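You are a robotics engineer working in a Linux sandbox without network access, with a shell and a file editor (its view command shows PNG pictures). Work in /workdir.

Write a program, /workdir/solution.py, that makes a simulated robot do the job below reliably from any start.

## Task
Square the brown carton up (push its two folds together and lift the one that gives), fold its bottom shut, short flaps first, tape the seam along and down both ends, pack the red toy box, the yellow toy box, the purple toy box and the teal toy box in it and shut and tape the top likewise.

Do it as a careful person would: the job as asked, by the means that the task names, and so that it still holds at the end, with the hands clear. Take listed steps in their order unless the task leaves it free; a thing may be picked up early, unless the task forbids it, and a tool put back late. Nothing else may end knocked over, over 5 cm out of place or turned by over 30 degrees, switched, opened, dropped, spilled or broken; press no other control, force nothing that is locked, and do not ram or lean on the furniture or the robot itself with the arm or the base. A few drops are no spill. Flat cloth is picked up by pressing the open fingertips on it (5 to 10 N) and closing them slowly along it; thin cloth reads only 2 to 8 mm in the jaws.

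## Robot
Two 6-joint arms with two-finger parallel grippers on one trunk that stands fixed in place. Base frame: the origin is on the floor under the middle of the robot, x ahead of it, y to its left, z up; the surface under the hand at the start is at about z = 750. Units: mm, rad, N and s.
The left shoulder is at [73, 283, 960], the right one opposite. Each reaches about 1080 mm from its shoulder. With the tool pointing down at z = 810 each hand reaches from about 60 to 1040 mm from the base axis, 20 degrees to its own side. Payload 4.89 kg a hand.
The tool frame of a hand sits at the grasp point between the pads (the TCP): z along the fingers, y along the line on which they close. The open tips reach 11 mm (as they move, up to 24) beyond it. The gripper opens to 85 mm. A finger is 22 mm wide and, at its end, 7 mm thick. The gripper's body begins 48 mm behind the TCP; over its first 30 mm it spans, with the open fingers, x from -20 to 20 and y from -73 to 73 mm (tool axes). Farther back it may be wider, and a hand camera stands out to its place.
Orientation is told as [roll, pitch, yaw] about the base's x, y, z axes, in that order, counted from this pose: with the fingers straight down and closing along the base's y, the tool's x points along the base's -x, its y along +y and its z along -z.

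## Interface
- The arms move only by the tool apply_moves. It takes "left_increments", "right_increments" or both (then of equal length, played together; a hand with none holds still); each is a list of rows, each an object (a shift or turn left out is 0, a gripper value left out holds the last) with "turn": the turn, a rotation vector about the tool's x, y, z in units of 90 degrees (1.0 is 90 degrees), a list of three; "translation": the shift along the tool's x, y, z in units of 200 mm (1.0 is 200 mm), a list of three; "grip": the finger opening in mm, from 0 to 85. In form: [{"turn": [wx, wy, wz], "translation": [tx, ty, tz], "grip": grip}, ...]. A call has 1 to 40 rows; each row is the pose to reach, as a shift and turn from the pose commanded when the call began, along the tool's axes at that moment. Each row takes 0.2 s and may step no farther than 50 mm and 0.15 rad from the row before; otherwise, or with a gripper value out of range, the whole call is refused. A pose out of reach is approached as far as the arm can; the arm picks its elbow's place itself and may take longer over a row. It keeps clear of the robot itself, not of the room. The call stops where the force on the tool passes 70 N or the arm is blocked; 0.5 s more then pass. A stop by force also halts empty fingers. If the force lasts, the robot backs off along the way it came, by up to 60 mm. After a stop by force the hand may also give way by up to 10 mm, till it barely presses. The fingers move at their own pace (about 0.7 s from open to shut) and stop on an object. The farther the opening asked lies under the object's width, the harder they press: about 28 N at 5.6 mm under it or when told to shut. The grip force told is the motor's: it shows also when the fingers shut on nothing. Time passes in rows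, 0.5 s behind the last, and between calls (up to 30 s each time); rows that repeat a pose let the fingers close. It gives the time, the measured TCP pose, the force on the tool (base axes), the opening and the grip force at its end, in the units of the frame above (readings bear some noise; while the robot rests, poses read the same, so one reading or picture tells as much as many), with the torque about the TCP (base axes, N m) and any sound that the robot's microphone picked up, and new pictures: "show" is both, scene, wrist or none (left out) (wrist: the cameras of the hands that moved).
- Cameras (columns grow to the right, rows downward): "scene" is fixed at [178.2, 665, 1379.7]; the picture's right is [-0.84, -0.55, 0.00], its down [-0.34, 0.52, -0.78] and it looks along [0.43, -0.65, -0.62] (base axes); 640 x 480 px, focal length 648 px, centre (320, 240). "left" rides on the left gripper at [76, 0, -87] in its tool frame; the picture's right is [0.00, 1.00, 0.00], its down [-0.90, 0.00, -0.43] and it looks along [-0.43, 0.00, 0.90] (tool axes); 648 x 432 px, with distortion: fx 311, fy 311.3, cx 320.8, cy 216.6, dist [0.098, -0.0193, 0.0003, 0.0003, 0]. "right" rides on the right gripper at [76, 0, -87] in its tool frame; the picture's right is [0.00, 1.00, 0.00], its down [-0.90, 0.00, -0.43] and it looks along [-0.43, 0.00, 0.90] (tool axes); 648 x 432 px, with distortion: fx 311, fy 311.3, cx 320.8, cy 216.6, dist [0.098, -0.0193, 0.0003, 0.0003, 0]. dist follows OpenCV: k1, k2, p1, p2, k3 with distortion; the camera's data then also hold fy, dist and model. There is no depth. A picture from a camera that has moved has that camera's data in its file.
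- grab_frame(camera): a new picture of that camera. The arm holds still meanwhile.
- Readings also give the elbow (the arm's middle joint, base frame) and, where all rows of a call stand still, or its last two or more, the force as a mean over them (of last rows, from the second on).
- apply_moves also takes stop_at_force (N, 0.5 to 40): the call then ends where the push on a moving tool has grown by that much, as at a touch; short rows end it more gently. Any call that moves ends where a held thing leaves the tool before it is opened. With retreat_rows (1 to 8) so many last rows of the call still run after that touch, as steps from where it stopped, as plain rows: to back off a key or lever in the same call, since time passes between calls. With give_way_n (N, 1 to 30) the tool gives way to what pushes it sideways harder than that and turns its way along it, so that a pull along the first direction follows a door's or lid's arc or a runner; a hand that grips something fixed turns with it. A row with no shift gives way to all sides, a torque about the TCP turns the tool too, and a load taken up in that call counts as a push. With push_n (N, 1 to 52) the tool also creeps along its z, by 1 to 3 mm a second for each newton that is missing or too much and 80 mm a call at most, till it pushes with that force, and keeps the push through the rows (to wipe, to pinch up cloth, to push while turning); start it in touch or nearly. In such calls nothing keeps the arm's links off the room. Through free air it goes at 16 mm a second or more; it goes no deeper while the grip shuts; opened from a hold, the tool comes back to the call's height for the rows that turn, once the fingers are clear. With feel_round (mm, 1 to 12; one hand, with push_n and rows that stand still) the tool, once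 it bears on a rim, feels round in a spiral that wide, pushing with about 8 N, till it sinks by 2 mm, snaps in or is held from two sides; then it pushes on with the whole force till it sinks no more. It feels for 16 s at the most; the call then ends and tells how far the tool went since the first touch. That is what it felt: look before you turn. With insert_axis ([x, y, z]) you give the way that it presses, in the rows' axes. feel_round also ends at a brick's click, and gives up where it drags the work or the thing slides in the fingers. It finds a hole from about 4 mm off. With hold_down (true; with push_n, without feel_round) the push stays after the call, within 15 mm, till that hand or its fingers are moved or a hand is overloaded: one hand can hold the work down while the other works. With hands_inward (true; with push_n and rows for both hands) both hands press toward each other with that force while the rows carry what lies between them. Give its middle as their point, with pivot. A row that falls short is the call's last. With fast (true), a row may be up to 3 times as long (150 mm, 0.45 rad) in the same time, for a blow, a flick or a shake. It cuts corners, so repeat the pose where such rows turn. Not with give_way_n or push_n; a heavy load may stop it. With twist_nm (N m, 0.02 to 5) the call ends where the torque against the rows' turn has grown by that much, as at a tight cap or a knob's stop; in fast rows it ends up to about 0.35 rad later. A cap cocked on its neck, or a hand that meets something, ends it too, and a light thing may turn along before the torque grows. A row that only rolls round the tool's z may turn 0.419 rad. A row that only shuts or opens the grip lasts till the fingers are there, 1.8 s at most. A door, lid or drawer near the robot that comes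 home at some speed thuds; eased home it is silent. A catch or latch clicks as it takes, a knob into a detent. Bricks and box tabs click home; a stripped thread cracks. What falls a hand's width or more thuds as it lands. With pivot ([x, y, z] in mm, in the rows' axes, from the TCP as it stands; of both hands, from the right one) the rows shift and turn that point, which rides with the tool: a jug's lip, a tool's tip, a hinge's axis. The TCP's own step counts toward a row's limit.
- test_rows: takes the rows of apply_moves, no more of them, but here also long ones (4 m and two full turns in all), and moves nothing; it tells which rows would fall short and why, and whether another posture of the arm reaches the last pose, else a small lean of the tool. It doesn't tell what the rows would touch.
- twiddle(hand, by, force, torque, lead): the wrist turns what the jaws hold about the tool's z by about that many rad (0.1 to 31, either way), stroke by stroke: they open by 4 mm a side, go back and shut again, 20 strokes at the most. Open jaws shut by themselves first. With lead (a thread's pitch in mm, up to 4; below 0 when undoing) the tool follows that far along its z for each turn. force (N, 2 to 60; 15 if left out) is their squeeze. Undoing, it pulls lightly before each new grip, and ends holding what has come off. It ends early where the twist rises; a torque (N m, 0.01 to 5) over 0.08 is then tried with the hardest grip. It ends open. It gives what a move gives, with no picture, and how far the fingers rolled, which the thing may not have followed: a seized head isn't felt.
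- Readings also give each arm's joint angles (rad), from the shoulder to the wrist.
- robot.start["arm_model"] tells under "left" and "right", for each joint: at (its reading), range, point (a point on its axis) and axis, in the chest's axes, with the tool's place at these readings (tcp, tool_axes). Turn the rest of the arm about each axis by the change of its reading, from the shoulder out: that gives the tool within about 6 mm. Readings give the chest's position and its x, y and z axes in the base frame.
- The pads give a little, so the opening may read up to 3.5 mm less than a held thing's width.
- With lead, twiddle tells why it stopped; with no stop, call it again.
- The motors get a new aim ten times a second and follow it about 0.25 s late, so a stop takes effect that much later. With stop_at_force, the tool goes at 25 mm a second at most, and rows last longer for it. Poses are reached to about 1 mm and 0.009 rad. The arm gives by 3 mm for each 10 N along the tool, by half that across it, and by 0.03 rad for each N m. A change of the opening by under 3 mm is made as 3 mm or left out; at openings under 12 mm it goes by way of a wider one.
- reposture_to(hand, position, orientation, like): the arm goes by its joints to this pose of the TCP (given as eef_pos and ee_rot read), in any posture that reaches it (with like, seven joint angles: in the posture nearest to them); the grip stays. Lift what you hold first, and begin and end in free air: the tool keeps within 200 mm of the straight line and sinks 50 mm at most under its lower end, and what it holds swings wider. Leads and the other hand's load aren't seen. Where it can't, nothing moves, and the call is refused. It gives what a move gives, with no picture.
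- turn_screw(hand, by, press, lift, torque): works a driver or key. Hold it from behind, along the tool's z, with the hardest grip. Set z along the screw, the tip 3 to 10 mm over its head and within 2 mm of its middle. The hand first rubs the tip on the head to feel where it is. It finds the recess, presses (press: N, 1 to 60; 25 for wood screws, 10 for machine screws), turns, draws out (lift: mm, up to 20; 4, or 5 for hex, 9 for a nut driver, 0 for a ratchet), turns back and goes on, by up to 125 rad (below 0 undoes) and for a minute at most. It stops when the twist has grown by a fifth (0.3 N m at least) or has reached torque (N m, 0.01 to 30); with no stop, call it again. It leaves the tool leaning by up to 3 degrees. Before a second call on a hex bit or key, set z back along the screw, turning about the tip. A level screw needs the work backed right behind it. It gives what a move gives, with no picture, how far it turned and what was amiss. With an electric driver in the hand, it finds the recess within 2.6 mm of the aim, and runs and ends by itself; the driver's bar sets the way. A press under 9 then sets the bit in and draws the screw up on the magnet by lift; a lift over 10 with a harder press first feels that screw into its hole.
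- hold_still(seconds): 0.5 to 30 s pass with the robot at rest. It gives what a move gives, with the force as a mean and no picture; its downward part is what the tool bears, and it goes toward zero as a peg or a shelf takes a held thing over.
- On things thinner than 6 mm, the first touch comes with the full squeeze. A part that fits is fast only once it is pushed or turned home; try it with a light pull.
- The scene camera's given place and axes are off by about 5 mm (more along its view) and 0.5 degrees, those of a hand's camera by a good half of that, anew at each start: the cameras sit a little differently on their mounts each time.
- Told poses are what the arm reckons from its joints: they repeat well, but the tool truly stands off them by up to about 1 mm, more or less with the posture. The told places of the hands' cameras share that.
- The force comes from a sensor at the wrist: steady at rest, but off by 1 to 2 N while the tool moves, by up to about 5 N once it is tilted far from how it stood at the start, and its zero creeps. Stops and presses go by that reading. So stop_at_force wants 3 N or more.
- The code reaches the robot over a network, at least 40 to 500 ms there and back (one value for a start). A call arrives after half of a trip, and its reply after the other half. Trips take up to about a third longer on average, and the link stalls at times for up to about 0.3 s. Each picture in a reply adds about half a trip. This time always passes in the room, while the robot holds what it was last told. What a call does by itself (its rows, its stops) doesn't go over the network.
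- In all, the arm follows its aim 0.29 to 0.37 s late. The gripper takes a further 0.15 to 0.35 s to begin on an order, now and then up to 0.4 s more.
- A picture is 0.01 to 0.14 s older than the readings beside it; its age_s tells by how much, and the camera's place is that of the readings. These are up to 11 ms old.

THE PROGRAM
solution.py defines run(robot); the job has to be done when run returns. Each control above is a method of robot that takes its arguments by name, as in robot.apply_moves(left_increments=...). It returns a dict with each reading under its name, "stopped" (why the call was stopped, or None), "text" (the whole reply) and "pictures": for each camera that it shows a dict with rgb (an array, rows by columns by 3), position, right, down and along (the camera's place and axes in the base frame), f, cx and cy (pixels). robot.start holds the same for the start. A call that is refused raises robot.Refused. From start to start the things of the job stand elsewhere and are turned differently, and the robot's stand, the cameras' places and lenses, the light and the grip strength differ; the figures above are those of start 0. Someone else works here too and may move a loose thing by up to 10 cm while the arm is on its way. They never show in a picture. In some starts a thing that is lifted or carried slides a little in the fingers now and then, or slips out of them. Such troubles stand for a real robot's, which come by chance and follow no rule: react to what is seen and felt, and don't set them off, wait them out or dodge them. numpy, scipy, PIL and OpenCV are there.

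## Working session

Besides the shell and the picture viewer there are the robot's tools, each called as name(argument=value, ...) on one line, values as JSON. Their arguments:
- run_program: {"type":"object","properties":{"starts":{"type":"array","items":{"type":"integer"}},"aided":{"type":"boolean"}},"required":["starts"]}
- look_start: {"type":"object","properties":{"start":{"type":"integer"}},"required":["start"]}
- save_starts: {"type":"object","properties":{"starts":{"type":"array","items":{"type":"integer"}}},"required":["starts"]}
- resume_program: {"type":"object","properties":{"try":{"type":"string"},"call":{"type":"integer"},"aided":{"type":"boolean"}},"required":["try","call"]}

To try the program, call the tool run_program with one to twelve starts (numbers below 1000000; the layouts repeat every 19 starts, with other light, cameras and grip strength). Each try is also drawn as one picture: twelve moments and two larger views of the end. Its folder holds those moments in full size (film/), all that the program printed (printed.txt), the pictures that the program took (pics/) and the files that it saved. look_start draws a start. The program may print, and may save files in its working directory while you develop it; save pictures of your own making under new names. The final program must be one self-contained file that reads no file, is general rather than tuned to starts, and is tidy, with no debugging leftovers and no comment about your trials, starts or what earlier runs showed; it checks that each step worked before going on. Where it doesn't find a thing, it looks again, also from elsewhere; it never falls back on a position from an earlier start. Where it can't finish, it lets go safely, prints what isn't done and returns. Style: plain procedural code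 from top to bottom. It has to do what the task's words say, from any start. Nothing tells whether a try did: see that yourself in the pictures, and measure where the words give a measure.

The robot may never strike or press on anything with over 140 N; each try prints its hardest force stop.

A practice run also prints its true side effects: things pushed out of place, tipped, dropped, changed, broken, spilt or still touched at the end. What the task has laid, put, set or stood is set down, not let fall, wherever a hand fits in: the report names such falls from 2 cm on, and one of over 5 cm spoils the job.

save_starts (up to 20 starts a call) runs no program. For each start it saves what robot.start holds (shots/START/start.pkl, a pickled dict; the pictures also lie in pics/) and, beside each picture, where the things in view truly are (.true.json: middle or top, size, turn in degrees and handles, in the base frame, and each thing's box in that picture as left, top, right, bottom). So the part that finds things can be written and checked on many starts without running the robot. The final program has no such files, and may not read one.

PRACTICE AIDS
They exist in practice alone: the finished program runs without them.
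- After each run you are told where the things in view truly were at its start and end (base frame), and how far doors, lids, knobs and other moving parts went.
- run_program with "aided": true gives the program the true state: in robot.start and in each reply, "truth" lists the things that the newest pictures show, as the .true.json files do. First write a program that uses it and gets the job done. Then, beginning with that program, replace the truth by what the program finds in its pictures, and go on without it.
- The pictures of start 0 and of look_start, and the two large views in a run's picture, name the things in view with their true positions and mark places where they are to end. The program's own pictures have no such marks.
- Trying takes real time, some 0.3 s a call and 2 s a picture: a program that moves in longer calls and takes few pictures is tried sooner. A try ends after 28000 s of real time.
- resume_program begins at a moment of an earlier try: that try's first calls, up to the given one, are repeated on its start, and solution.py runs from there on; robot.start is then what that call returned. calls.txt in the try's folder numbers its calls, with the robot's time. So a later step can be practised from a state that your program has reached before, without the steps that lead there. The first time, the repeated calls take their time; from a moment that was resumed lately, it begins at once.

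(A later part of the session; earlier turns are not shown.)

```bash
cd /workdir; cat src/d_act.py
```

```text
# ---------------------------------------------------------------- squaring up

SLIDE = 140.0


def top_fold(angle):
    """Where the right fold is, seen from the left one, when the short walls stand at this angle."""
    return vec(220 + 150 * cos(angle), 0, 2 + 150 * sin(angle))


def backstop(shift, angle=0):
    tilt = max(0, angle - 68)
    axes = leaning(-X, tilt, -X)
    return pose(vec(shift - 1, 0, 2 + 22 * sin(tilt)) - axes @ vec(-11, 0, 24), axes)


def fold_pusher(angle, squeeze=0, lift=0):
    fold = top_fold(angle)
    slope = np.degrees(np.arctan2(fold[2], fold[0])) + lift
    point = vec(-1, 0, 3) + (np.linalg.norm(fold) + 2 - squeeze) * vec(cos(slope), 0, sin(slope))
    axes = leaning(-X, slope, X)
    return pose(point - axes @ vec(-11, 0, 19), axes)


def corner_fork(angle, shift, rise=0):
    """The half open fingers set astride the upper right corner."""
    axes = leaning(X, min(25, (180 - angle) * 0.3), -Y)
    back = 45 * cos(25) + 45 * sin(25) * np.tan(np.radians(np.clip(90 - angle, 0, 25)))
    point = top_fold(angle) + vec(shift - back, 0, 1 + rise)
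    return pose(point - axes @ vec(0, -np.sign(axes[0, 1]) * 22.5, tip_reach(45)), axes)


def on_flat(height):
    """Both hands with their shut fingertips over the flat carton's walls."""
    return [touching(vec(side * 110, 0, height), Z, leaning(-Y, 15, -Y)) for side in (-1, 1)]


def drag_flat(start, end):
    """Slides the flat carton over the table under the fingertips."""
    travel(*[start @ p for p in on_flat(50)], grips=(0, 0), tag="over flat"); audit()  #D
    pair = [shifted(p, -feel(hand, start @ p, -Z, 10, 22) * Z) for hand, p in zip(HANDS, on_flat(17))]
    move(*[[between(start, end, part) @ p for part in np.linspace(0, 1, 8)] for p in pair], step=10, turn=3, rest=2, tag="drag")
    move_both(end, [on_flat(60)], step=15, tag="up")


def pop_open(fold):
    """Pushes the two folds together, lifts the right one and creases the tube; fold: the left fold's frame."""
    left, right = shifted(backstop(0), -7 * X), shifted(fold_pusher(0), 7 * X)
    travel(fold @ shifted(left, 50 * Z), fold @ shifted(right, 50 * Z), grips=(0, 0), tag="over folds"); audit()  #D
    move_both(fold, [(left, right)], step=8, gently=True, tag="down")
    move_both(fold, [(backstop(0), fold_pusher(0, 6))], step=4, tag="in")
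    lifts = [fold_pusher(2, 8, 4), fold_pusher(2, 20, 8.5), fold_pusher(2, 22, 10), fold_pusher(45)]
    move(right=[fold @ p for p in lifts], step=4, tag="pop")
    angles = (52, 60, 68, 75, 82, 90, 80, 68, 55, 42, 28)
    move_both(fold, [(backstop(0, a), fold_pusher(a)) for a in angles], step=14, tag="crease")
    move_both(fold, [(shifted(backstop(0), shift * vec(-1, 0, 1)), shifted(fold_pusher(28), shift))
                     for shift in (8 * X, vec(8, 0, 70))], tag="off")


def bend_square(fold, start):
    """Bends the tube over to the left from this angle, so far that it springs back to square."""
    stop = shifted(backstop(0, start), -7 * X)
    travel(fold @ shifted(stop, 70 * Z), fold @ corner_fork(start, 14, 70), grips=(0, 45), tag="fork over"); audit()  #D
    move_both(fold, [(stop, corner_fork(start, 14)), (backstop(0, start), corner_fork(start, 0))], step=10, gently=True, tag="fork")
    pairs = []
    for angle in np.linspace(start, 104, 11)[1:]:
        shift = min(SLIDE, 160 * (cos(start) - cos(angle)))
        pairs.append((backstop(shift, angle), corner_fork(angle, shift, np.interp(angle, (75, 90), (1, -1)))))
    move_both(fold, pairs, step=8, tag="to 104")
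    away = shifted(pairs[-1][0], vec(-40, 0, 45))
    move(left=[fold @ away, fold @ shifted(away, vec(-130, 0, 160))], step=25, tag="left away")
    move(right=[fold @ corner_fork(a, shift, -1) for a in (110, 116, 122, 127, 131, 133)], step=8, rest=2, tag="over")
    back = [corner_fork(a, shift, 4 + (133 - a) / 4) for a in (133, 122, 111, 100, 90)]
    move(right=[fold @ p for p in back + [corner_fork(90, shift + 30, 90)]], step=10, tag="back")


# ---------------------------------------------------------------- turning the carton

def clamp(roll, half):
    """Both hands with a fingertip on the middle of each end wall, rolled about the seam's direction."""
    turn = pose(axes=rot(X, -roll))
    return [turn @ touching(side * half * X, side * X, leaning(side * X, 47, -Y)) for side in (-1, 1)]


def beside(roll):
    return [shifted(p, 50 * Z) for p in clamp(roll, 148)]


def turn_carton(start, end, first_roll, last_roll):
    """Carries the carton between the fingertips; a quarter roll brings its near side to the top."""
    travel(*[start @ p for p in beside(first_roll)], grips=(0, 0), tag="beside"); audit()  #D
    move_both(start, [clamp(first_roll, 135), clamp(first_roll, 119)], step=12, gently=True, tag="near")
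    move_both(start, [clamp(first_roll, 109)], step=4, rest=2, tag="squeeze")
    ways = [[], []]
    for part in np.linspace(0, 1, 10):
        frame = between(start, end, part)
        angle = part * (last_roll - first_roll)
        if last_roll != first_roll:
            frame[2, 3] = TABLE + (start[2, 3] - TABLE) * cos(angle) + (end[2, 3] - TABLE) * sin(angle)
        for way, p in zip(ways, clamp(first_roll + angle, 109)):
            way.append(shifted(frame, 10 * Z) @ p)
    move(*ways, step=15, turn=5, tag="turn")
    move_both(shifted(end, -1 * Z), [clamp(last_roll, 109)], step=4, rest=2, tag="set down")
    move_both(end, [clamp(last_roll, 118)], step=5, tag="loose")
    move_both(end, [clamp(last_roll, 135), beside(last_roll)], step=25, tag="free")


# ---------------------------------------------------------------- folding the flaps

def flap_axes(out, angle):
    """The way from hinge to edge and the outer normal of the flap on the side `out`, folded by angle."""
    return Z * cos(angle) - out * sin(angle), out * cos(angle) + Z * sin(angle)


def on_short_flap(out, angle, clear=0):
    along, normal = flap_axes(out, angle)
    return touching(hinge(out) + 15 * Y + 44 * along + (1.5 + clear) * normal, normal, leaning(out, 25, -Y))


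def over_short_flap(out):
    return shifted(on_short_flap(out, 0, 16), 35 * Z)


def on_both_short_flaps(out, angle, clear=0):
    """An open hand: one finger folds the flap on the side `out`, the other comes down on the opposite one."""
    along, normal = flap_axes(out, angle)
    return touching(hinge(out) - 36 * Y + 65.5 * along + (1.5 + clear) * normal, normal, leaning(X, 0, -Y), 85, -out[0])


def on_long_flap(out, side, angle, above=0):
    """Shut fingers that come from the end `out`, on the edge of the far flap (side 1) or the near one (-1).

    Bearing down there, they keep the light carton from sliding.
    """
    along, normal = flap_axes(side * Y, angle)
    point = hinge(side * Y) + 45 * out + 75 * along + 1.5 * normal + above * Z
    return touching(point, flap_axes(side * Y, 65)[1], rot(X, -25 * side) @ leaning(out, 22, -Y))


def near_end(box):
    """The end whose hand has the longer way to the far flap, and so takes the near one."""
    return X if box[0, 0] > 0 else -X


def fold_long_flap(box, out, side, first_angle, last_angle):
    """Finds a flap's edge by touch and folds the flap in."""
    above = 9 - feel(hand_at(out), box @ on_long_flap(out, side, first_angle, 9), -Z, 6, 19)
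    way = [on_long_flap(out, side, a, np.interp(a, (20, 60), (above, 0))) for a in np.linspace(first_angle, last_angle, 14)]
    move_at(box, out, way, step=7, rest=2, gently=True, tag="fold")


def let_go_of_flap(box, out, side):
    way = [on_long_flap(out, side, a) for a in (70, 55, 40)] + [on_long_flap(out, side, 30, 70)]
    move_at(box, out, way, step=12, tag="let go")


def fold_flaps(box):
    """Folds both short flaps in, then both long ones, which keep the short ones down."""
    travel(*[box @ over_short_flap(out) for out in (-X, X)], grips=(0, 0), tag="over short"); audit()  #D
    steps = [(0, 16)] + [(angle, 0) for angle in np.linspace(0, 90, 10)]
    move_both(box, [[on_short_flap(out, *step) for out in (-X, X)] for step in steps], step=10, rest=2, gently=True, tag="short")
    out = near_end(box)
    move_at(box, out, [on_short_flap(out, a) for a in (70, 50, 35)] + [shifted(on_short_flap(out, 35), 70 * Z)], step=15, tag="up")
    move_at(box, out, [shifted(on_both_short_flaps(out, 45, 10), 45 * Z)], grip=85, step=20, rest=4, tag="open")
    way = [on_both_short_flaps(out, 45, 10)] + [on_both_short_flaps(out, a) for a in (45, 60, 70, 80, 92)]
    move_at(box, out, way, step=10, rest=2, gently=True, tag="both")
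    move_at(box, -out, [shifted(on_short_flap(-out, 90), 115 * Z - 50 * out), on_long_flap(-out, 1, 0, 40)], step=20, tag="to far")
    fold_long_flap(box, -out, 1, 0, 60)
    move_at(box, out, [shifted(on_both_short_flaps(out, 90), 115 * Z + 20 * out)], step=15, tag="up")
    move_at(box, out, [on_long_flap(out, -1, 0, 40)], grip=0, step=15, tag="to near")
    move_at(box, -out, [on_long_flap(-out, 1, a) for a in (70, 80, 87)], step=7, rest=2, gently=True, tag="far")
    let_go_of_flap(box, -out, 1)
    fold_long_flap(box, out, -1, 0, 87)
    let_go_of_flap(box, out, -1)


def fold_last_flap(box, side, angle):
    """Folds one long flap in while the other keeps the short ones down."""
    out = -side * near_end(box)
    travel(**{hand_at(out): box @ on_long_flap(out, side, angle, 40), hand_at(-out): resting(hand_at(-out))}, grips=(0, 0), tag="to flap")
    fold_long_flap(box, out, side, angle, 87)
    let_go_of_flap(box, out, side)


# ---------------------------------------------------------------- taping

ROLLER, NOSE, HANDLE = vec(139, -50, 0), vec(151, 0, -26), vec(-50, -17, -14)
PINCH = vec(-8, 0, 21)
LID = 53.0


def gun_grasp(tilt, spot=HANDLE):
    """The tool in the gun's frame, leaning back. The gun's weight turns it in the jaws to a tilt of 42."""
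    axes = leaning(-X, tilt, -X)
    return pose(spot - axes @ PINCH, axes)


def hand_room(name, tool):
    """The room for a hand at a thing on the table, among the other things."""
    poses = {hand: tool if hand == hand_for(name) else resting(hand) for hand in HANDS}
    return room_at(**poses, things=obstacles(without=name)[1:])


def gun_tilt(place):
    """How far the hand can lean back over the gun, which may lie close to the shoulder."""
    return max(range(35, -15, -7), key=lambda tilt: min(0, hand_room("gun", place @ gun_grasp(tilt))))


def lifting_way(place, spot=HANDLE):
    """The hand's way up from the gun's place: the nose stays on the table while the gun turns in the jaws."""
    tilt = gun_tilt(place)
    way = [place @ pose(NOSE, rot(Y, angle)) @ pose(-NOSE) @ gun_grasp(tilt + angle, spot) for angle in np.linspace(0, 42 - tilt, 6)]
    return way + [shifted(way[-1], 45 * Z)]


def gun_at(along, height, angle):
    """The gun with its roller at this place of the seam; angle: of the handle over the way it goes."""
    forward = -vec(cos(angle), 0, sin(angle))
    axes = np.column_stack([forward, np.cross(Y, forward), Y])
    return pose(vec(along, 0, LID + height) - axes @ ROLLER, axes)


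def on_lid(along, across, height, side):
    """The open left hand on the long flaps, its wrist leaning toward this bearing."""
    return touching(vec(along, across, LID + height), Z, leaning(heading(side), 32, heading(side)), 85)


def best_hold(box, ahead):
    """The left hand's place on the lid, ahead of the gun or behind it, that leaves most room: (room, pose)."""
    if ahead:
        holds = [on_lid(68, 0, 0, side) for side in (210, 330)]
        checks = [((-160, 65, 88), vec(0, -200, 70)), ((-150, -62, 88), 65 * Z), ((-150, -62, 88), 0 * Z), ((-105, 22, 88), 15 * Z)]
    else:
        holds = [on_lid(along, -20, 0, side) for along, side in ((0, 210), (-40, 250), (-40, 290))]
        checks = [((0, 12, 65), vec(0, -150, 30)), ((100, 12, 42), 25 * Z), ((136, -12, 22), 0 * Z),
                  ((120, -64, 22), 0 * Z), ((120, -64, 50), 0 * Z), ((150, -64, 55), 0 * Z), ((150, 50, 55), 0 * Z)]
    things = obstacles(without="gun")
    rooms = [min(room_at(box @ shifted(hold, shift), gun_pose(box, *place), things, box @ gun_at(*place))
                 for place, shift in checks) for hold in holds]
    return max(rooms), holds[np.argmax(rooms)]


def holds_gun():
    return state["held"] is not None and state["held"]["name"] == "gun"


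def gun_hold():
    return state["held"]["grasp"] if holds_gun() else gun_grasp(42)


def gun_pose(box, *place):
    return box @ gun_at(*place) @ gun_hold()


def gun_held_at(tool):
    return tool @ np.linalg.inv(gun_hold()) if holds_gun() else None


def grip_handle(tool, grasp):
    travel(right=shifted(tool, 90 * Z), grips=(None, 55), tag="over gun")
    check_in_place("gun")
    move(right=tool, step=15, gently=True, tag="down")
    move(grips=(None, 0), rest=5, tag="shut")
    take_hold("gun", 21, grasp)


def take_gun():
    """Takes the gun by its handle and lifts it; tells the hand's tilt. The jaws turn the gun a little where the wrist cannot."""
    seen = find_lying("gun")
    places = [seen @ pose(HANDLE, rot(Z, angle)) @ pose(-HANDLE) for angle in (0, 10, -10, 20, -20)]
    place = max(places, key=lambda option: min(0, hand_room("gun", lifting_way(option)[0])))
    way = lifting_way(place)
    grip_handle(way[0], gun_grasp(42))
    state["held"]["from"] = state.setdefault("gun's place", seen)
    move(right=way[1:], step=8, tag="lift"); true_grasp()  #D
    return gun_tilt(place)


def turn_in_jaws(tilt):
    """Leans the right hand back from this tilt while the left keeps the gun level; its weight alone may not turn it."""
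    gun = placed(480, 30, 1210, 90)
    finger = gun @ touching(vec(48, 10, 29), Z, leaning(X, 25, Y))
    travel(shifted(finger, 50 * Z), gun @ gun_grasp(tilt), height=1210, grips=(0, None), step=30, turn=6, tag="to level")
    move(left=finger, step=10, gently=True, tag="on gun")
    move(right=[gun @ gun_grasp(angle) for angle in np.linspace(tilt, 42, 6)], turn=4, rest=2, gently=True, tag="lean"); true_grasp()  #D
    move(left=shifted(finger, vec(0, 80, 50)), step=20, tag="off gun")


def put_back():
    """Sets what is held down where it was taken from."""
    held = state["held"]
    hand, place = held["hand"], held["from"]
    way = held.get("way") or (lifting_way(place, carried(held["grasp"], PINCH)) if holds_gun() else [place @ held["grasp"]])
    clear = 18 if holds_gun() else 90
    near = shifted(way[0], clear * Z)
    way = [p for p in way[::-1] if p[2, 3] > near[2, 3]] or [shifted(near, 40 * Z)]
    travel(**{HANDS[hand == "left"]: resting(HANDS[hand == "left"])}, tag="other away")
    travel(**{hand: way[0]}, height=1130, step=25, turn=6, tag="over place"); true_grasp()  #D
    move_hand(hand, way, step=8, gently=True, tag="lower")
    lies_level = feel(hand, near, -Z, 7, clear + 18) > clear - 12
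    state["held"], state["places" if lies_level else "fallen"][held["name"]] = None, place
    move_hand(hand, None, grip=held["width"] + 25, rest=4, tag="open")
    move_hand(hand, shifted(state[hand], 120 * Z), step=20, tag="up")


def roll(box, places, inward, push, depth):
    """Rolls the tape on through these places, keeping up the push; tells how deep the gun is led for that."""
    inward = box[:3, :3] @ inward
    for place in places:
        move(right=shifted(gun_pose(box, *place), depth * inward), step=8, turn=4, rest=2, tag=None)
        felt = (state["free force"] - force("right")) @ inward
        log("     ", np.round(place).tolist(), "d %.1f F" % depth, (force("right") - state["free force"]) @ box[:3, :3], "w%.1f" % opening("right"))  #D
        if felt < 1:
            raise Trouble("the roller lost touch with the carton")
        depth += np.clip((push - felt) * (0.5 if inward[2] < -0.5 else 1.0), -4, 4)
    return depth


def tape_seam(box):
    """Lays one strip: up the first end, along the seam and down the other end, and cuts it."""
    ahead, behind = best_hold(box, True)[1], best_hold(box, False)[1]
    travel(box @ shifted(ahead, vec(0, -200, 70)), tag="left waits")
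    move(right=[gun_pose(box, -160, 65, 88), gun_pose(box, -150, -62, 88)], step=25, turn=6, tag="beside"); true_grasp(); audit()  #D
    move(left=box @ shifted(ahead, 65 * Z), step=25, tag="left over")
    move(left=box @ shifted(ahead, -11 * Z), step=8, rest=2, gently=True, tag="straddle")
    state["heard"] = ""
    depth = feel("right", gun_pose(box, -137, -64, 88), box[:3, 0], 4.5, 36) - 14
    first = roll(box, [(-123, height, 88) for height in (-52, -38, -24, -10)], X, 5.3, depth) - 123
    if "rip" not in state["heard"]:
        raise Trouble("the tape did not catch")
    move(right=[gun_pose(box, first, 4, 88), gun_pose(box, first - 5, 26, 88)], step=8, tag="corner")
    slid = feel("right", gun_pose(box, -100, 26, 88), -Z, 10, 28) - 12
    state["held"]["grasp"] = shifted(gun_hold(), slid * X)
    away = vec(0, -150, 30)
    move(left=[box @ shifted(*p) for p in ((ahead, 18 * Z), (ahead, away), (behind, away))], step=15, tag="left off")
    depth = roll(box, [(along, 14, 65 - 0.23 * along) for along in range(-80, 1, 20)], -Z, 8.5, 0)
    depth = roll(box, [(along, 14, 65 - 0.23 * along) for along in range(20, 101, 20)], -Z, 7, depth)
    move(left=box @ shifted(behind, 25 * Z), step=20, tag="left on")
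    move(left=box @ shifted(behind, -11 * Z), step=8, rest=2, gently=True, tag="straddle")
    move(right=[gun_pose(box, 112, 14 - depth, 42), gun_pose(box, 136, 16 - depth, 22)], step=6, turn=4, tag="corner")
    depth = feel("right", gun_pose(box, 136, -12, 22), -box[:3, 0], 5.5, 32) - 13
    depth = roll(box, [(123, height, 22) for height in (-24, -35, -46, -56)], -X, 5.5, depth)
    state["heard"] = ""
    for angle in (28, 34, 39, 43, 46, 49, 52, 55):
        depth = roll(box, [(123, -56, angle)], -X, 4.5, depth)
        if "snap" in state["heard"]:
            break
    move(right=[gun_pose(box, 150, -56, angle), gun_pose(box, 150, 50, 55)], step=15, tag="off"); true_grasp()  #D
    move(left=[box @ shifted(behind, 25 * Z), box @ shifted(behind, vec(0, -150, 70))], step=15, tag="clear")


# ---------------------------------------------------------------- packing

def toy_grasp(side):
    """The tool in a toy box's frame: off its middle, so that the camera finds room in the carton."""
    return pose(vec(0, side * 20, 5), leaning(X, 0, side * Y))


def in_carton(along, height, end):
    """The tool in the carton, with the toy box toward one end and this high over the floor."""
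    return pose(vec(end * along, 0, height - 22), leaning(X, 0, -end * X))


def best_grasp(colour, box):
    """The side from which the left hand has most room to take a toy box."""
    things = obstacles(without=colour, box=box)[1:]
    return max((-1, 1), key=lambda side: room_at(state["places"][colour] @ toy_grasp(side), resting("right"), things))


def take_toy(colour, box):
    """Takes a toy box, which is narrower if it lies on its side, and lifts it."""
    toy = find_lying(colour)
    side = best_grasp(colour, box)
    grasp = toy @ toy_grasp(side)
    travel(shifted(grasp, 165 * Z), grips=(72, None), tag="over toy")
    move(shifted(grasp, 70 * Z), step=15, gently=True, tag="near toy")
    check_in_place(colour)
    move(grasp, step=12, gently=True, tag="down")
    move(grips=(45, None), rest=5, tag="shut")
    if opening("left") < 48:
        move(grips=(32, None), rest=5, tag="shut")
    take_hold(colour, 51 if opening("left") > 45 else 39, toy_grasp(side))
    move(shifted(grasp, 30 * Z), step=10, tag="lift")


def stow_toy(box, count):
    """Brings a toy box in from the side, keeping to its half of the carton, and sets it on what lies there."""
    end = (-1, 1)[count % 2]
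    floor = 52 if set(TOYS) & set(state["fallen"]) else 40 * (count // 2)
    over = box @ in_carton(28, 240, end)
    sides = sorted((shifted(over, side * 135 * box[:3, 1]) for side in (-1, 1)), key=lambda side: apart(state["left"], side)[0])
    entry = max(sides + [over], key=lambda option: min(12, room_with({"left": option}, obstacles())))
    travel(entry, height=1055, tag="to carton")
    check_toy_in_hand()
    move(over, step=25, tag="over carton"); audit()  #D
    move([box @ in_carton(28, 140, end), box @ in_carton(33, 110, end), box @ in_carton(33, floor + 20, end)], step=8, gently=True, tag="in")
    if feel("left", state["left"], -Z, 9, floor + 32) < 10:
        raise Trouble("the toy box does not go down to its place")
    width, state["held"] = state["held"]["width"], None
    move(grips=(width + 11, None), rest=4, tag="open")
    move([box @ in_carton(33, 195, end)], step=15, tag="out")


# ---------------------------------------------------------------- righting what has fallen

def tip_over(name):
    """Takes a thing that stands on its edge by its top, and lays it over onto a broad side."""
    hand, place = hand_for(name), at_height(state["places"][name], TABLE) @ pose(31 * X * (name == "gun"))
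    ways = []
    for side, camera in itertools.product((1, -1), (-X, X)):
        tool = pose(82 * Z, leaning(X, 0, camera))
        arc = [pose((0, 23 * side, 5), rot(X, -side * angle)) @ pose(-23 * side * Y) @ tool for angle in range(0, 56, 11)]
        ways.append([place @ p for p in [shifted(tool, 80 * Z), tool] + arc + [arc[-1] @ pose(-70 * Z)]])
    things = obstacles(without=name, box=state["box"])
    way = max(ways, key=lambda option: min([15] + [room_with({hand: p}, things) for p in option]))
    travel(**{hand: way[0]}, grips=(85, 85), tag="to tip")
    move_hand(hand, way[1], step=12, gently=True, tag="down")
    move_hand(hand, None, grip=32, rest=5, tag="shut")
    move_hand(hand, way[2:-1], step=10, gently=True, tag="tip")
    move_hand(hand, None, grip=75, rest=4, tag="open")
    move_hand(hand, [way[-1], shifted(way[-1], 80 * Z)], step=12, tag="off")


def handle_end(point, tilt, camera):
    """The tool whose pads pinch the gun's handle at a point near its end, where the gun can swing between the jaws."""
    axes = leaning(-X, tilt, camera)
    return pose(point - 10 * axes[:, 2], axes)


def laying_way(place, camera):
    """The hand's way, from the last pose to the first, that swings the hanging gun over and drags it down onto its back."""
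    points = [vec(190 - 310 * cos(angle), -17, 285 * sin(angle)) for angle in np.linspace(0, 90, 10)]
    return [place @ handle_end(point, 35, camera) for point in points] + [place @ handle_end(points[-1], -35, camera)]


def turn_gun_over():
    """Lifts the gun by the end of its handle and lays it down the other way up, near its place."""
    def room(tools):
        return least((room_at(resting("left"), tool, things) for tool in tools), -30)

    things, options = obstacles(without="gun", box=state["box"])[1:], []
    places = [state["gun's place"] @ placed(0, y, 0, yaw) for y in (0, 60, -60) for yaw in (0, 180, 30, -30, 150, 210, 60, -60, 120, 240)]
    for camera in (-X, X):
        tools = [state["places"]["gun"] @ handle_end(vec(-120, 17, -8), tilt, camera) for tilt in (0, -20, 20, -35, 35)]
        tool = max(tools, key=lambda option: min(20, room([option, shifted(option, 320 * Z)])))
        for place in places:
            ground = min(gap_to_block(moved_balls(place, GUN_BALLS), *thing) for thing in things)
            options.append((min(20, ground, room([tool] + laying_way(place, -camera)[::2])), tool, place, camera))
    _, tool, place, camera = max(options, key=lambda option: option[0])
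    log("      flip %.0f" % _, place[:3, 3], bearing(place[:3, 0]), camera, tool[:3, 2])  #D
    grip_handle(tool, pose((-130, -17, 0), axes_from(X, Z * -camera[0])))
    state["held"].update({"from": place, "way": laying_way(place, -camera)})
    move(right=shifted(tool, 320 * Z), step=15, tag="hang")
    put_back()


def find_lying(name):
    """Finds a thing and, if it has fallen so that it cannot be used, sets it right."""
    for _ in range(4):
        place = locate(name)
        if place[2, 3] == ON_EDGE:
            tip_over(name)
        elif place[2, 3] == FACE_DOWN:
            turn_gun_over()
        else:
            return place
    raise Trouble("the %s could not be set right" % NAMES[name])
```

```bash
cd /workdir; cat src/f_look.py src/c_arm.py
```

```text
# ---------------------------------------------------------------- finding things

LOOKOUTS = (((480, 170), (480, -400)), ((720, 150), (800, -380)), ((400, 380), (480, -640)), ((420, 20), (620, -330)))
GOOD = {"flat": 0.8, "gun": 0.72, "leaflet": 0.7, **{toy: 0.85 for toy in TOYS}}


def find_in(views, name):
    if name == "leaflet":
        return find_leaflet(views)
    if name == "flat":
        results = [find(view, "card", FLAT_SHAPE, TABLE, range(-165, -10, 15)) for view in views]
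    else:
        results = [find_loose(view, name) for view in views]
    return results[np.argmax([quality * view["trust"] for (quality, _), view in zip(results, views)])]


def look_out(spots):
    """Views of the table from the fixed camera and from both hands over these spots."""
    travel(*[viewing(vec(*spot, TABLE), -X, 18, 520) for spot in spots], grips=(85, 85), tag="lookout")
    return [grab(camera) for camera in ("scene",) + HANDS]


def survey(names):
    """Looks over the table from one pair of places after another, till these things are seen well."""
    names = list(names)
    for spots in LOOKOUTS:
        views = look_out(spots)
        for name in names[:]:
            quality, frame = find_in(views, name)
            found(name, quality, frame)  #D
            if quality >= GOOD[name]:
                state["places"][name] = frame
                names.remove(name)
        if not names:
            return
    raise Trouble("the %s is nowhere to be seen" % NAMES[names[0]])


def glance():
    """Finds the loose things that are lost, and notes the new place of one that someone has moved."""
    for name in sorted(state["loose"] - set(state["places"])):
        locate(name)
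    views = look_out(LOOKOUTS[0])
    for name in state["loose"]:
        quality, frame = find_in(views, name)
        if quality >= GOOD[name] and 20 < apart(at_height(state["places"][name], frame[2, 3]), frame)[0] < 200:
            state["places"][name] = frame
            log("      GLANCE"); found(name, quality, frame)  #D


def look_down(hand, point, sides, tilt):
    """A view of a point from above, with the camera on the first of these sides that leaves room, slanted more if need be."""
    other, things = HANDS[hand == "left"], obstacles(box=state.get("box"))
    options = [{hand: viewing(point, heading(side), tilt + more, distance), other: resting(other)}
               for more in (0, 12, 24) for distance in (400, 340) for side in sides]
    travel(**max(options, key=lambda option: min(20, room_at(**option, things=things))), grips=(85, 85), tag="look down")
    return grab(hand)


def locate(name):
    """Looks at a thing from close by; searches for it if it is gone."""
    last = state["places"].pop(name, state["fallen"].get(name))
    for tilt, side in ((12, 180), (12, 180), (28, 140), (28, 220), (38, 180), (20, 90), (20, 270)):
        if last is None:
            survey([name])
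            last = state["places"].pop(name)
        view = look_down(hand_for(name), at_height(last, TABLE + 25)[:3, 3], (side, side - 40, side + 40), tilt)
        quality, frame = find_in([view], name)
        found(name, quality, frame)  #D
        if quality >= GOOD[name] and apart(last, frame)[0] < 30:
            state["places"][name] = frame
            return frame
        last = frame if quality >= GOOD[name] else None
    raise Trouble("the %s is not seen clearly" % NAMES[name])


def look_at_leaflet():
    """Sees the leaflet from its front, where neither an arm nor a finger hides a part of it."""
    last = state["places"]["leaflet"]
    hand = "left" if last[1, 3] > 0 else "right"
    view = look_down(hand, carried(last, LEAFLET_MIDDLE), bearing(-last[:3, 1]) + vec(0, 25, -25), 40)
    quality, frame = find_leaflet([view])
    log("      leaflet %.2f" % quality, frame[:3, 3], "%.0f" % bearing(frame[:3, 0]), np.round(apart(last, frame)))  #D
    if quality > 0.5:
        state["places"]["leaflet"] = frame


def calibrate(hand, name):
    """Sees one thing from opposite sides; half the difference is how far the camera sits off its told place."""
    for tilt in (0, 15, 25):
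        point = state["places"][name][:3, 3]
        views = [look_down(hand, point, [side], tilt) for side in (90, 270)]
        (first, a), (second, b) = [find_in([view], name) for view in views]
        found(name, first, a); found(name, second, b)  #D
        if min(first, second) >= 0.88 and apart(a, b)[0] < 22:
            state["mounts"][hand] = (b - a)[:3, 3] @ views[0]["camera"][:3, :3] / 2
            log("      mount", hand, state["mounts"][hand])  #D
            return
        locate(name)
    raise Trouble("the %s camera could not be checked" % hand)


def check_in_place(name):
    """Looks once more at a thing from just over it."""
    hand, (colour, forms), expected = hand_for(name), looks(name), state["places"][name]
    move_hand(hand, state[hand], rest=3, tag=None)
    view = grab(hand)
    results = [refine([(view, patches(view, colour, glare)[0])], expected, forms[expected[2, 3]]) for glare in (False, True)]
    quality, frame = max(results, key=lambda result: result[0])
    found(name, quality, frame)  #D
    distance, angle = apart(frame, expected)
    if quality < 0.45 or distance > (14 if expected[2, 3] in (FACE_DOWN, ON_EDGE) else 9) or angle > 6:
        raise Trouble("the %s has been moved" % NAMES[name])


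def check_toy_in_hand():
    """Sees whether the toy box still lies level between the fingers."""
    held, view = state["held"], grab("left")
    frame, shape = measured("left") @ np.linalg.inv(held["grasp"]), TOY_FORMS[held["from"][2, 3]]
    quality = max(match(view, patches(view, held["name"], glare)[0], frame, shape) for glare in (False, True))
    keep("hand", held, frame, view); log("      in hand %.2f" % quality)  #D
    if quality < 0.6:
        raise Trouble("the %s has slid in the fingers" % NAMES[held["name"]])


def measure_grasp(box):
    """Shows the hanging gun to the left camera, as it turns and slides a little in the jaws."""
    def model(numbers):
        grasp = shifted(gun_grasp(numbers[0]), vec(numbers[1], 0, numbers[2]))
        return measured("right") @ np.linalg.inv(grasp), TAPE_SHAPE + GUN_SHAPE[1:]

    gun, things = box @ gun_at(0, 130, 88), obstacles()
    options = [viewing(carried(gun, vec(50, -20, 0)), rot(Z, swing) @ -facing(box)[:3, 0], tilt, 300)
               for swing in (0, 12, -12) for tilt in (78, 68, 58)]
    travel(max(options, key=lambda option: min(25, room_at(option, gun @ gun_hold(), things, gun))), gun @ gun_hold(),
           height=box[2, 3] + 320, grips=(85, None), step=30, turn=6, tag="show")
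    view = grab("left")
    quality, numbers = fit([(view, coloured(view, "red") | coloured(view, "tape"))], model, vec(42, 0, 0), (4, 4, 3))
    state["held"]["grasp"] = np.linalg.inv(model(numbers)[0]) @ measured("right")
    log("      grasp %.2f" % quality, numbers); true_grasp()  #D
    if quality < 0.4 or np.any(np.abs(numbers - vec(42, 0, 0)) > (10, 14, 8)):
        raise Trouble("the tape gun sits badly in the fingers")


def carton_sights():
    """The carton as both hands see it from its ends."""
    if state["views"] is None:
        box, things, poses = facing(state["box"]), obstacles(), {}
        for hand, out in zip(HANDS, (-X, X)):
            options = [{**{other: resting(other) for other in HANDS}, hand: box @ viewing(0 * Z, rot(Z, -out[0] * swing) @ out, tilt, 390)}
                       for tilt in (54, 46, 38) for swing in (15, 30, 0, 45)]
            poses[hand] = max(options, key=lambda option: min(25, room_at(**option, things=things)))[hand]
        travel(**poses, grips=(85, 85), tag="look at carton")
        state["views"] = [grab(hand) for hand in HANDS]
    return [(view, coloured(view, "card")) for view in state["views"]]


def shows_tape(view, box, spot):
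    """Tells whether the carton's middle line is more orange at a spot than the card beside it, or shines."""
    at = pixels(view, carried(box, spot + np.outer((-12, 12, -42, 42), Y))).astype(np.float32)[None]
    saturation, value = [cv2.remap(view[key], at, None, cv2.INTER_LINEAR)[0] for key in ("saturation", "value")]
    return any(level[:2].min() > 1.15 * level[2:].max() for level in (saturation * value, value))


def find_carton(forms):
    """Finds the carton in one of these forms, (height, shape), and tells which it has."""
    for _ in range(4):
        sights, last = carton_sights(), facing(state["box"])
        results = [refine(sights, at_height(last, height), shape) for height, shape in forms]
        if max(result[0] for result in results) < 0.8:
            views = state["views"] + [grab("scene")]
            yaws = bearing(last[:3, 0]) + np.arange(-75, 76, 15)
            for i, (height, shape) in enumerate(forms):
                guesses = [find(view, "card", shape, height, yaws)[1] for view in views]
                tries = [refine(sights, guess, shape) for guess in guesses if guess is not None]
                results[i] = max(tries + [results[i]], key=lambda result: result[0])
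        best = int(np.argmax([support(sights, frame, shape) for (_, frame), (_, shape) in zip(results, forms)]))
        quality, state["box"] = results[best][0], facing(results[best][1])
        log("      carton", best, " ".join("%.2f/%.0f" % (r[0], support(sights, r[1], f[1]) / 100) for r, f in zip(results, forms))); audit(False)  #D
        if quality >= 0.75 and apart(at_height(last, 0), at_height(state["box"], 0))[0] < 60:
            return best
        state["views"] = None
    raise Trouble("the carton is not seen as it should be")


# ---------------------------------------------------------------- room for the arms

def balls(start, end, radius, count):
    return np.c_[np.linspace(start, end, count), np.full(count, radius)]


def moved_balls(frame, spheres):
    return np.c_[carried(frame, spheres[:, :3]), spheres[:, 3]]


def gap(a, b):
    return (cdist(a[:, :3], b[:, :3]) - a[:, 3:] - b[:, 3]).min()


def gap_to_block(spheres, frame, half):
    beyond = np.abs((spheres[:, :3] - frame[:3, 3]) @ frame[:3, :3]) - half
    return (np.linalg.norm(np.maximum(beyond, 0), axis=1) + np.minimum(beyond.max(1), 0) - spheres[:, 3]).min()


HAND_BALLS = np.array([(0, side * y, z, r) for y, z, r in ((20, 0, 16), (40, -25, 20), (52, -65, 22), (20, -62, 24)) for side in (-1, 1)]
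                      + [(0, 0, -112, 40), (0, 0, -145, 41), (-42, 0, -100, 25), (82, 0, -101, 27), (54, 0, -117, 22)], float)
GUN_BALLS = np.vstack([balls((139, -50, -16), (139, -50, 16), 14, 3), balls((-140, -17, 0), (-40, -17, 0), 20, 5),
                       [np.r_[vec(31, 10, 0) + 26 * heading(a), 33] for a in range(0, 360, 60)], [(100, -25, 0, 26)]])


def shoulder(hand):
    return vec(60, 420 if hand == "left" else -420, 960)


def arm_plane(hand, tool):
    """An arm's wrist, its way toward the other arm, its link before the wrist and its span from the shoulder to that link."""
    side, wrist = -1 if hand == "left" else 1, carried(tool, -242 * Z)
    offset = wrist - shoulder(hand)
    swing = bearing(offset) - side * np.degrees(np.arcsin(min(1, 134 / np.linalg.norm(offset[:2]))))
    ahead, inward = heading(swing), heading(swing + 90 * side)
    link = unit(np.cross(inward, tool[:3, 2])) * -side
    return wrist, inward, link, ahead * ((offset - 100 * link) @ ahead) + Z * (offset - 100 * link)[2]


def twist(hand, tool):
    """The angle of the arm's last joint."""
    return bearing(-arm_plane(hand, tool)[2] @ tool[:3, :3])


def twisted(hand, tool, angle):
    return tool @ pose(axes=rot(Z, twist(hand, tool) - angle))


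def arm_at(hand, tool, load=None):
    """The arm as a heap of balls, and the room (in mm, or the like) that it has to its limits and to the robot."""
    base = shoulder(hand)
    wrist, inward, link, reach = arm_plane(hand, tool)
    knuckle, span = wrist - 100 * link, np.linalg.norm(reach)
    bend = np.degrees(np.arccos(np.clip((span ** 2 - 425 ** 2 - 392 ** 2) / (2 * 425 * 392), -1, 1)))
    lift = np.degrees(np.arctan2(392 * sin(bend), 425 + 392 * cos(bend))) * np.sign(base[1])
    elbow = base + 425 * rot(inward, lift) @ unit(reach)
    upper = np.vstack([balls(base + 138 * inward, elbow + 138 * inward, 56, 9), balls(base - 140 * Z, base, 65, 3)])
    upper[0, 3] = 100
    fore = np.vstack([balls(elbow + 120 * inward, elbow, 58, 3), balls(elbow, knuckle - 127 * inward, 43, 9),
                      balls(knuckle - 142 * inward, knuckle, 52, 4)])
    end = np.vstack([balls(knuckle, wrist, 48, 3), balls(wrist, wrist + 105 * tool[:3, 2], 42, 3), moved_balls(tool, HAND_BALLS)]
                    + ([] if load is None else [load]))
    free = np.vstack([fore, end])
    mast = min((np.hypot(free[:, 0] + 20, free[:, 1]) - free[:, 3] - 75).min(), gap_to_block(free, pose(TABLE * Z), (170, 600, 68)))
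    sideways = np.degrees(np.arcsin(min(1, abs(tool[:3, 2] @ inward))))
    limits = [(158 - bend) * 6, 815 - span, np.linalg.norm((wrist - base)[:2]) - 150,
              (80 - sideways) * 5, (170 - abs(bearing(-link @ tool[:3, :3]))) * 4]
    barred = [sum(apart(tool, failed)) - 50 for failed in state["barred"][hand]]
    state["why"] = dict(zip("own mast elbow far axis side roll barred".split(), [gap(end, upper), mast, *limits, min(barred + [99])]))  #D
    return np.vstack([upper, free]), min(gap(end, upper), mast, *limits, *barred)


def room_at(left, right, things, gun=None):
    """The least room that the arms have in these poses; things: (frame, half size) of what stands about."""
    a, room_a = arm_at("left", left)
    why = {"L" + k: v for k, v in state["why"].items()}  #D
    b, room_b = arm_at("right", right, None if gun is None else moved_balls(gun, GUN_BALLS))
    why.update({"R" + k: v for k, v in state["why"].items()}, arms=gap(a, b))  #D
    both = np.vstack([a[12:], b[12:]])
    why.update({"thing%d" % i: gap_to_block(both, *t) + 10 for i, t in enumerate(things)}); state["why"] = min(why, key=why.get)  #D
    return min([room_a, room_b, gap(a, b)] + [gap_to_block(both, *thing) + 10 for thing in things])
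```

```bash
cd /workdir; ls runs/081_start155 runs/081_start155/film; grep -n "TROUBLE\|FAILED" runs/081_start155/log.txt; tail -70 runs/081_start155/log.txt | cut -c1-220
```

```text
runs/081_start155:
calls.txt
film
film.png
hand_306.pkl
hand_352.pkl
hand_396.pkl
hand_438.pkl
log.txt
pack_332.pkl
pack_375.pkl
pack_418.pkl
pack_461.pkl
pics
printed.txt
solution.py
state_124.pkl
state_16.pkl
state_226.pkl
state_228.pkl
state_277.pkl
state_332.pkl
state_375.pkl
state_418.pkl
state_44.pkl
state_461.pkl
state_519.pkl
state_608.pkl
state_72.pkl
tape_124.pkl
tape_226.pkl
tape_519.pkl
tape_608.pkl

runs/081_start155/film:
00_0s.png
01_106s.png
02_407s.png
03_711s.png
04_943s.png
05_1380s.png
06_1434s.png
07_1467s.png
08_1501s.png
09_1534s.png
10_1592s.png
11_1612s.png
468:TROUBLE the tape gun slipped out of the fingers
487:TROUBLE the tape gun is nowhere to be seen
501:TROUBLE the tape gun is nowhere to be seen
515:TROUBLE the tape gun is nowhere to be seen
529:TROUBLE the tape gun is nowhere to be seen
543:TROUBLE the tape gun is nowhere to be seen
557:TROUBLE the tape gun is nowhere to be seen
571:TROUBLE the tape gun is nowhere to be seen
575:FAILED put the tape gun back
#654 t1452 lookout | L 392,170,1154 F0,1,-1 w85 | R 392,-400,1155 F-0,0,1 w85
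      found gun 0.00 - 
#658 t1457 lookout | L 632,150,1154 F1,0,-1 w85 | R 713,-380,1155 F0,-0,0 w85
      found gun 0.38 1152,-538,179 
#662 t1462 lookout | L 312,380,1154 F1,0,-1 w85 | R 392,-640,1155 F-0,0,0 w85
      found gun 0.19 738,-983,170 
#666 t1467 lookout | L 332,20,1154 F1,1,-1 w85 | R 533,-330,1155 F0,-0,0 w85
      found gun 0.11 1170,-540,175 
TROUBLE the tape gun is nowhere to be seen
#670 t1470  | R 534,-330,1200 F-0,0,0 w85
#671 t1472  | L 333,20,1199 F1,0,-1 w85
#672 t1476  | L 320,580,1119 F0,0,-1 w85 | R 321,-580,1120 F0,0,-0 w85
#673 t1480 look down | L 320,580,1120 F0,1,-1 w85 | R 891,-448,1059 F-0,-0,-0 w85
      found gun 0.49 1158,-502,155 
#675 t1486 lookout | L 392,170,1154 F1,1,-1 w85 | R 392,-399,1155 F0,-1,0 w85
      found gun 0.00 - 
#679 t1490 lookout | L 632,150,1154 F1,1,-1 w85 | R 713,-380,1155 F0,-0,0 w85
      found gun 0.38 1156,-540,-179 
#683 t1496 lookout | L 312,380,1155 F1,0,-1 w85 | R 393,-639,1155 F-0,-1,1 w85
      found gun 0.13 731,-983,171 
#687 t1500 lookout | L 332,20,1154 F0,1,-1 w85 | R 533,-330,1155 F0,-0,1 w85
      found gun 0.10 1171,-542,173 
TROUBLE the tape gun is nowhere to be seen
#691 t1503  | R 534,-330,1200 F-0,0,0 w85
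#692 t1504  | L 334,20,1199 F1,1,-1 w85
#693 t1509  | L 320,580,1119 F0,0,-1 w85 | R 320,-579,1120 F-0,-0,0 w85
#694 t1513 look down | L 320,580,1120 F1,1,-1 w85 | R 891,-448,1059 F-0,0,-0 w85
      found gun 0.49 1159,-502,155 
#696 t1519 lookout | L 392,170,1154 F0,1,-1 w85 | R 392,-400,1155 F0,-0,0 w85
      found gun 0.00 - 
#700 t1524 lookout | L 632,150,1154 F0,1,-1 w85 | R 712,-380,1155 F0,-0,0 w85
      found gun 0.37 1155,-540,-179 
#704 t1529 lookout | L 312,380,1154 F1,1,-1 w85 | R 392,-640,1156 F-0,-0,1 w85
      found gun 0.31 725,-386,-151 
#708 t1534 lookout | L 332,20,1154 F1,1,-1 w85 | R 533,-330,1155 F-0,-0,0 w85
      found gun 0.10 1170,-540,173 
TROUBLE the tape gun is nowhere to be seen
#712 t1536  | R 534,-330,1200 F0,-0,0 w85
#713 t1538  | L 334,20,1200 F0,1,-1 w85
#714 t1542  | L 320,580,1119 F1,0,-1 w85 | R 320,-580,1120 F0,0,0 w85
#715 t1548 look down | L 320,580,1120 F1,1,-1 w85 | R 891,-448,1059 F0,-1,0 w85
      found gun 0.49 1157,-503,155 
#717 t1554 lookout | L 392,171,1154 F1,1,-1 w85 | R 393,-400,1154 F-0,-0,0 w85
      found gun 0.13 972,-286,-129 
#721 t1559 lookout | L 632,150,1154 F1,1,-1 w85 | R 713,-380,1155 F-0,-1,1 w85
      found gun 0.37 1154,-539,-179 
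#725 t1564 lookout | L 312,380,1154 F0,0,-1 w85 | R 392,-640,1155 F0,-0,0 w85
      found gun 0.23 744,-985,169 
#729 t1569 lookout | L 332,20,1154 F1,1,-1 w85 | R 533,-330,1155 F0,-0,0 w85
      found gun 0.11 1171,-541,174 
TROUBLE the tape gun is nowhere to be seen
#733 t1571  | R 534,-330,1200 F0,-1,0 w85
#734 t1573  | L 334,20,1199 F0,0,-1 w85
#735 t1577  | L 320,580,1119 F1,0,-0 w85 | R 321,-580,1120 F-0,0,0 w85
#736 t1582 look down | L 320,580,1119 F1,0,-1 w85 | R 891,-447,1059 F-0,-0,0 w85
      found gun 0.40 1154,-538,-179 
#738 t1587 lookout | L 392,170,1155 F0,0,-1 w85 | R 393,-400,1155 F0,-0,0 w85
      found gun 0.11 951,-245,-156 
#742 t1592 lookout | L 632,150,1154 F0,1,-1 w85 | R 713,-380,1156 F-0,0,0 w85
      found gun 0.37 1154,-540,-179 
#746 t1597 lookout | L 313,380,1154 F1,0,-1 w85 | R 393,-640,1156 F-0,-0,0 w85
      found gun 0.12 771,-965,-168 
#750 t1602 lookout | L 332,20,1154 F1,0,-1 w85 | R 533,-330,1154 F0,-1,0 w85
      found gun 0.11 1168,-541,174 
TROUBLE the tape gun is nowhere to be seen
#754 t1605  | R 535,-330,1200 F0,-1,-0 w85
#755 t1606  | L 333,20,1199 F1,0,-1 w85
#756 t1610  | L 320,580,1120 F1,0,-1 w85 | R 320,-580,1121 F0,-0,1 w85
FAILED put the tape gun back
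#757 t1612  | L 320,580,1120 F1,-0,-1 w85 | R 320,-580,1120 F0,0,0 w85
```

```bash
cd /workdir; sed -n 440,470p runs/081_start155/log.txt | cut -c1-220; ls runs/081_start155/pics | tail -8; grep -n "found gun" runs/081_start155/log.txt | head -12; sed -n 605,622p runs/081_start155/calls.txt | cut -c1-200
```

```text
#576 t1301 None | R 519,24,1029 e1/1.2 F-0,-0,-0 w22 TXT heard: rip
      [100.0, 14.0, 42.0] d 1.7 F [-1.8 -0.8  4.4] w22.0
#577 t1303 left on | L 722,-154,896 F0,3,1 w85
#578 t1306 straddle | L 723,-154,869 e9/0.1 F-3,3,16 w86
#579 t1310 corner | R 460,83,975 F-0,0,-5 w22 TXT heard: rip
#580 t1312 free | R 460,84,950 F-0,0,-6 w22
#581 t1314 None | R 462,80,951 F-3,3,-6 w22 TXT heard: rip
      felt 5.7 at 6.7
#583 t1317 None | R 464,80,938 e2/0.9 F-4,4,-6 w22 TXT heard: rip
      [123, -24, 22] d -6.3 F [5.4 0.1 0.4] w22.0
#584 t1318 None | R 464,79,927 e2/1.1 F-4,4,-6 w22 TXT heard: rip
      [123, -35, 22] d -6.3 F [ 5.9 -0.   0.4] w22.0
      [123, -46, 22] d -6.7 F [ 4.6 -0.2  0.6] w22.0
#586 t1321 None | R 464,79,907 e2/1.0 F-4,4,-5 w22 TXT heard: snap, rip
      [123, -56, 22] d -5.7 F [ 5.6 -0.1  0.7] w22.0
      [123, -56, 28] d -5.8 F [ 4.3 -0.1 -0.1] w22.0
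      [123, -56, 34] d -5.6 F [ 3.2  0.1 -0.2] w22.0
      [123, -56, 39] d -4.4 F [4.6 0.3 0.5] w22.0
      [123, -56, 43] d -4.5 F [3.6 0.3 0.2] w22.0
      [123, -56, 46] d -3.6 F [4.7 0.5 0.6] w22.0
#592 t1331 None | R 514,30,974 e2/0.9 F-4,4,-5 w22 TXT heard: snap
      [123, -56, 49] d -3.7 F [5.2 0.1 1.4] w22.0
#593 t1334 off | R 512,32,1091 F-1,0,-6 w22
#594 t1338 clear | L 827,-46,942 F-1,2,0 w85
#596 t1344  | L 320,580,1120 F1,-0,-0 w85
#597 t1347 over box | R 619,-73,1171 F-1,1,-6 w22
#598 t1348 other away | L 320,580,1120 F1,-0,-1 w85
#600 t1356 over place | R 972,-448,1047 F-2,1,0 w0 STOP row 8 (right hand): the held thing left the tool; [sync] TXT heard: thud
TROUBLE the tape gun slipped out of the fingers
#601 t1357  | R 957,-469,1084 F-2,1,-0 w0
#602 t1359  | L 320,580,1165 F1,0,-1 w85
805_right.json
805_right.png
807_scene.json
807_scene.png
808_left.json
808_left.png
809_right.json
809_right.png
3:      found gun 0.85 1009,-428,55 
115:      found gun 0.90 1016,-426,54 
117:      found gun 0.61 1017,-429,55 
198:      found gun 0.90 1020,-419,54 
396:      found gun 0.90 1020,-418,54 
398:      found gun 0.60 1021,-422,54 
478:      found gun 0.40 1153,-538,-179 
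480:      found gun 0.00 - 
482:      found gun 0.38 1151,-539,179 
484:      found gun 0.14 731,-980,170 
486:      found gun 0.11 1170,-540,174 
492:      found gun 0.49 1160,-505,156 
605 1370.7 s apply_moves
606 1372.1 s apply_moves
607 1372.3 s grab_frame
608 1372.5 s grab_frame
609 1378.2 s apply_moves
610 1379.3 s apply_moves
611 1379.5 s grab_frame
612 1384.6 s apply_moves
613 1384.7 s grab_frame
614 1385.0 s grab_frame
615 1385.2 s grab_frame
616 1389.4 s apply_moves
617 1389.5 s grab_frame
618 1389.8 s grab_frame
619 1390.0 s grab_frame
620 1394.6 s apply_moves
621 1394.8 s grab_frame
622 1395.0 s grab_frame
```

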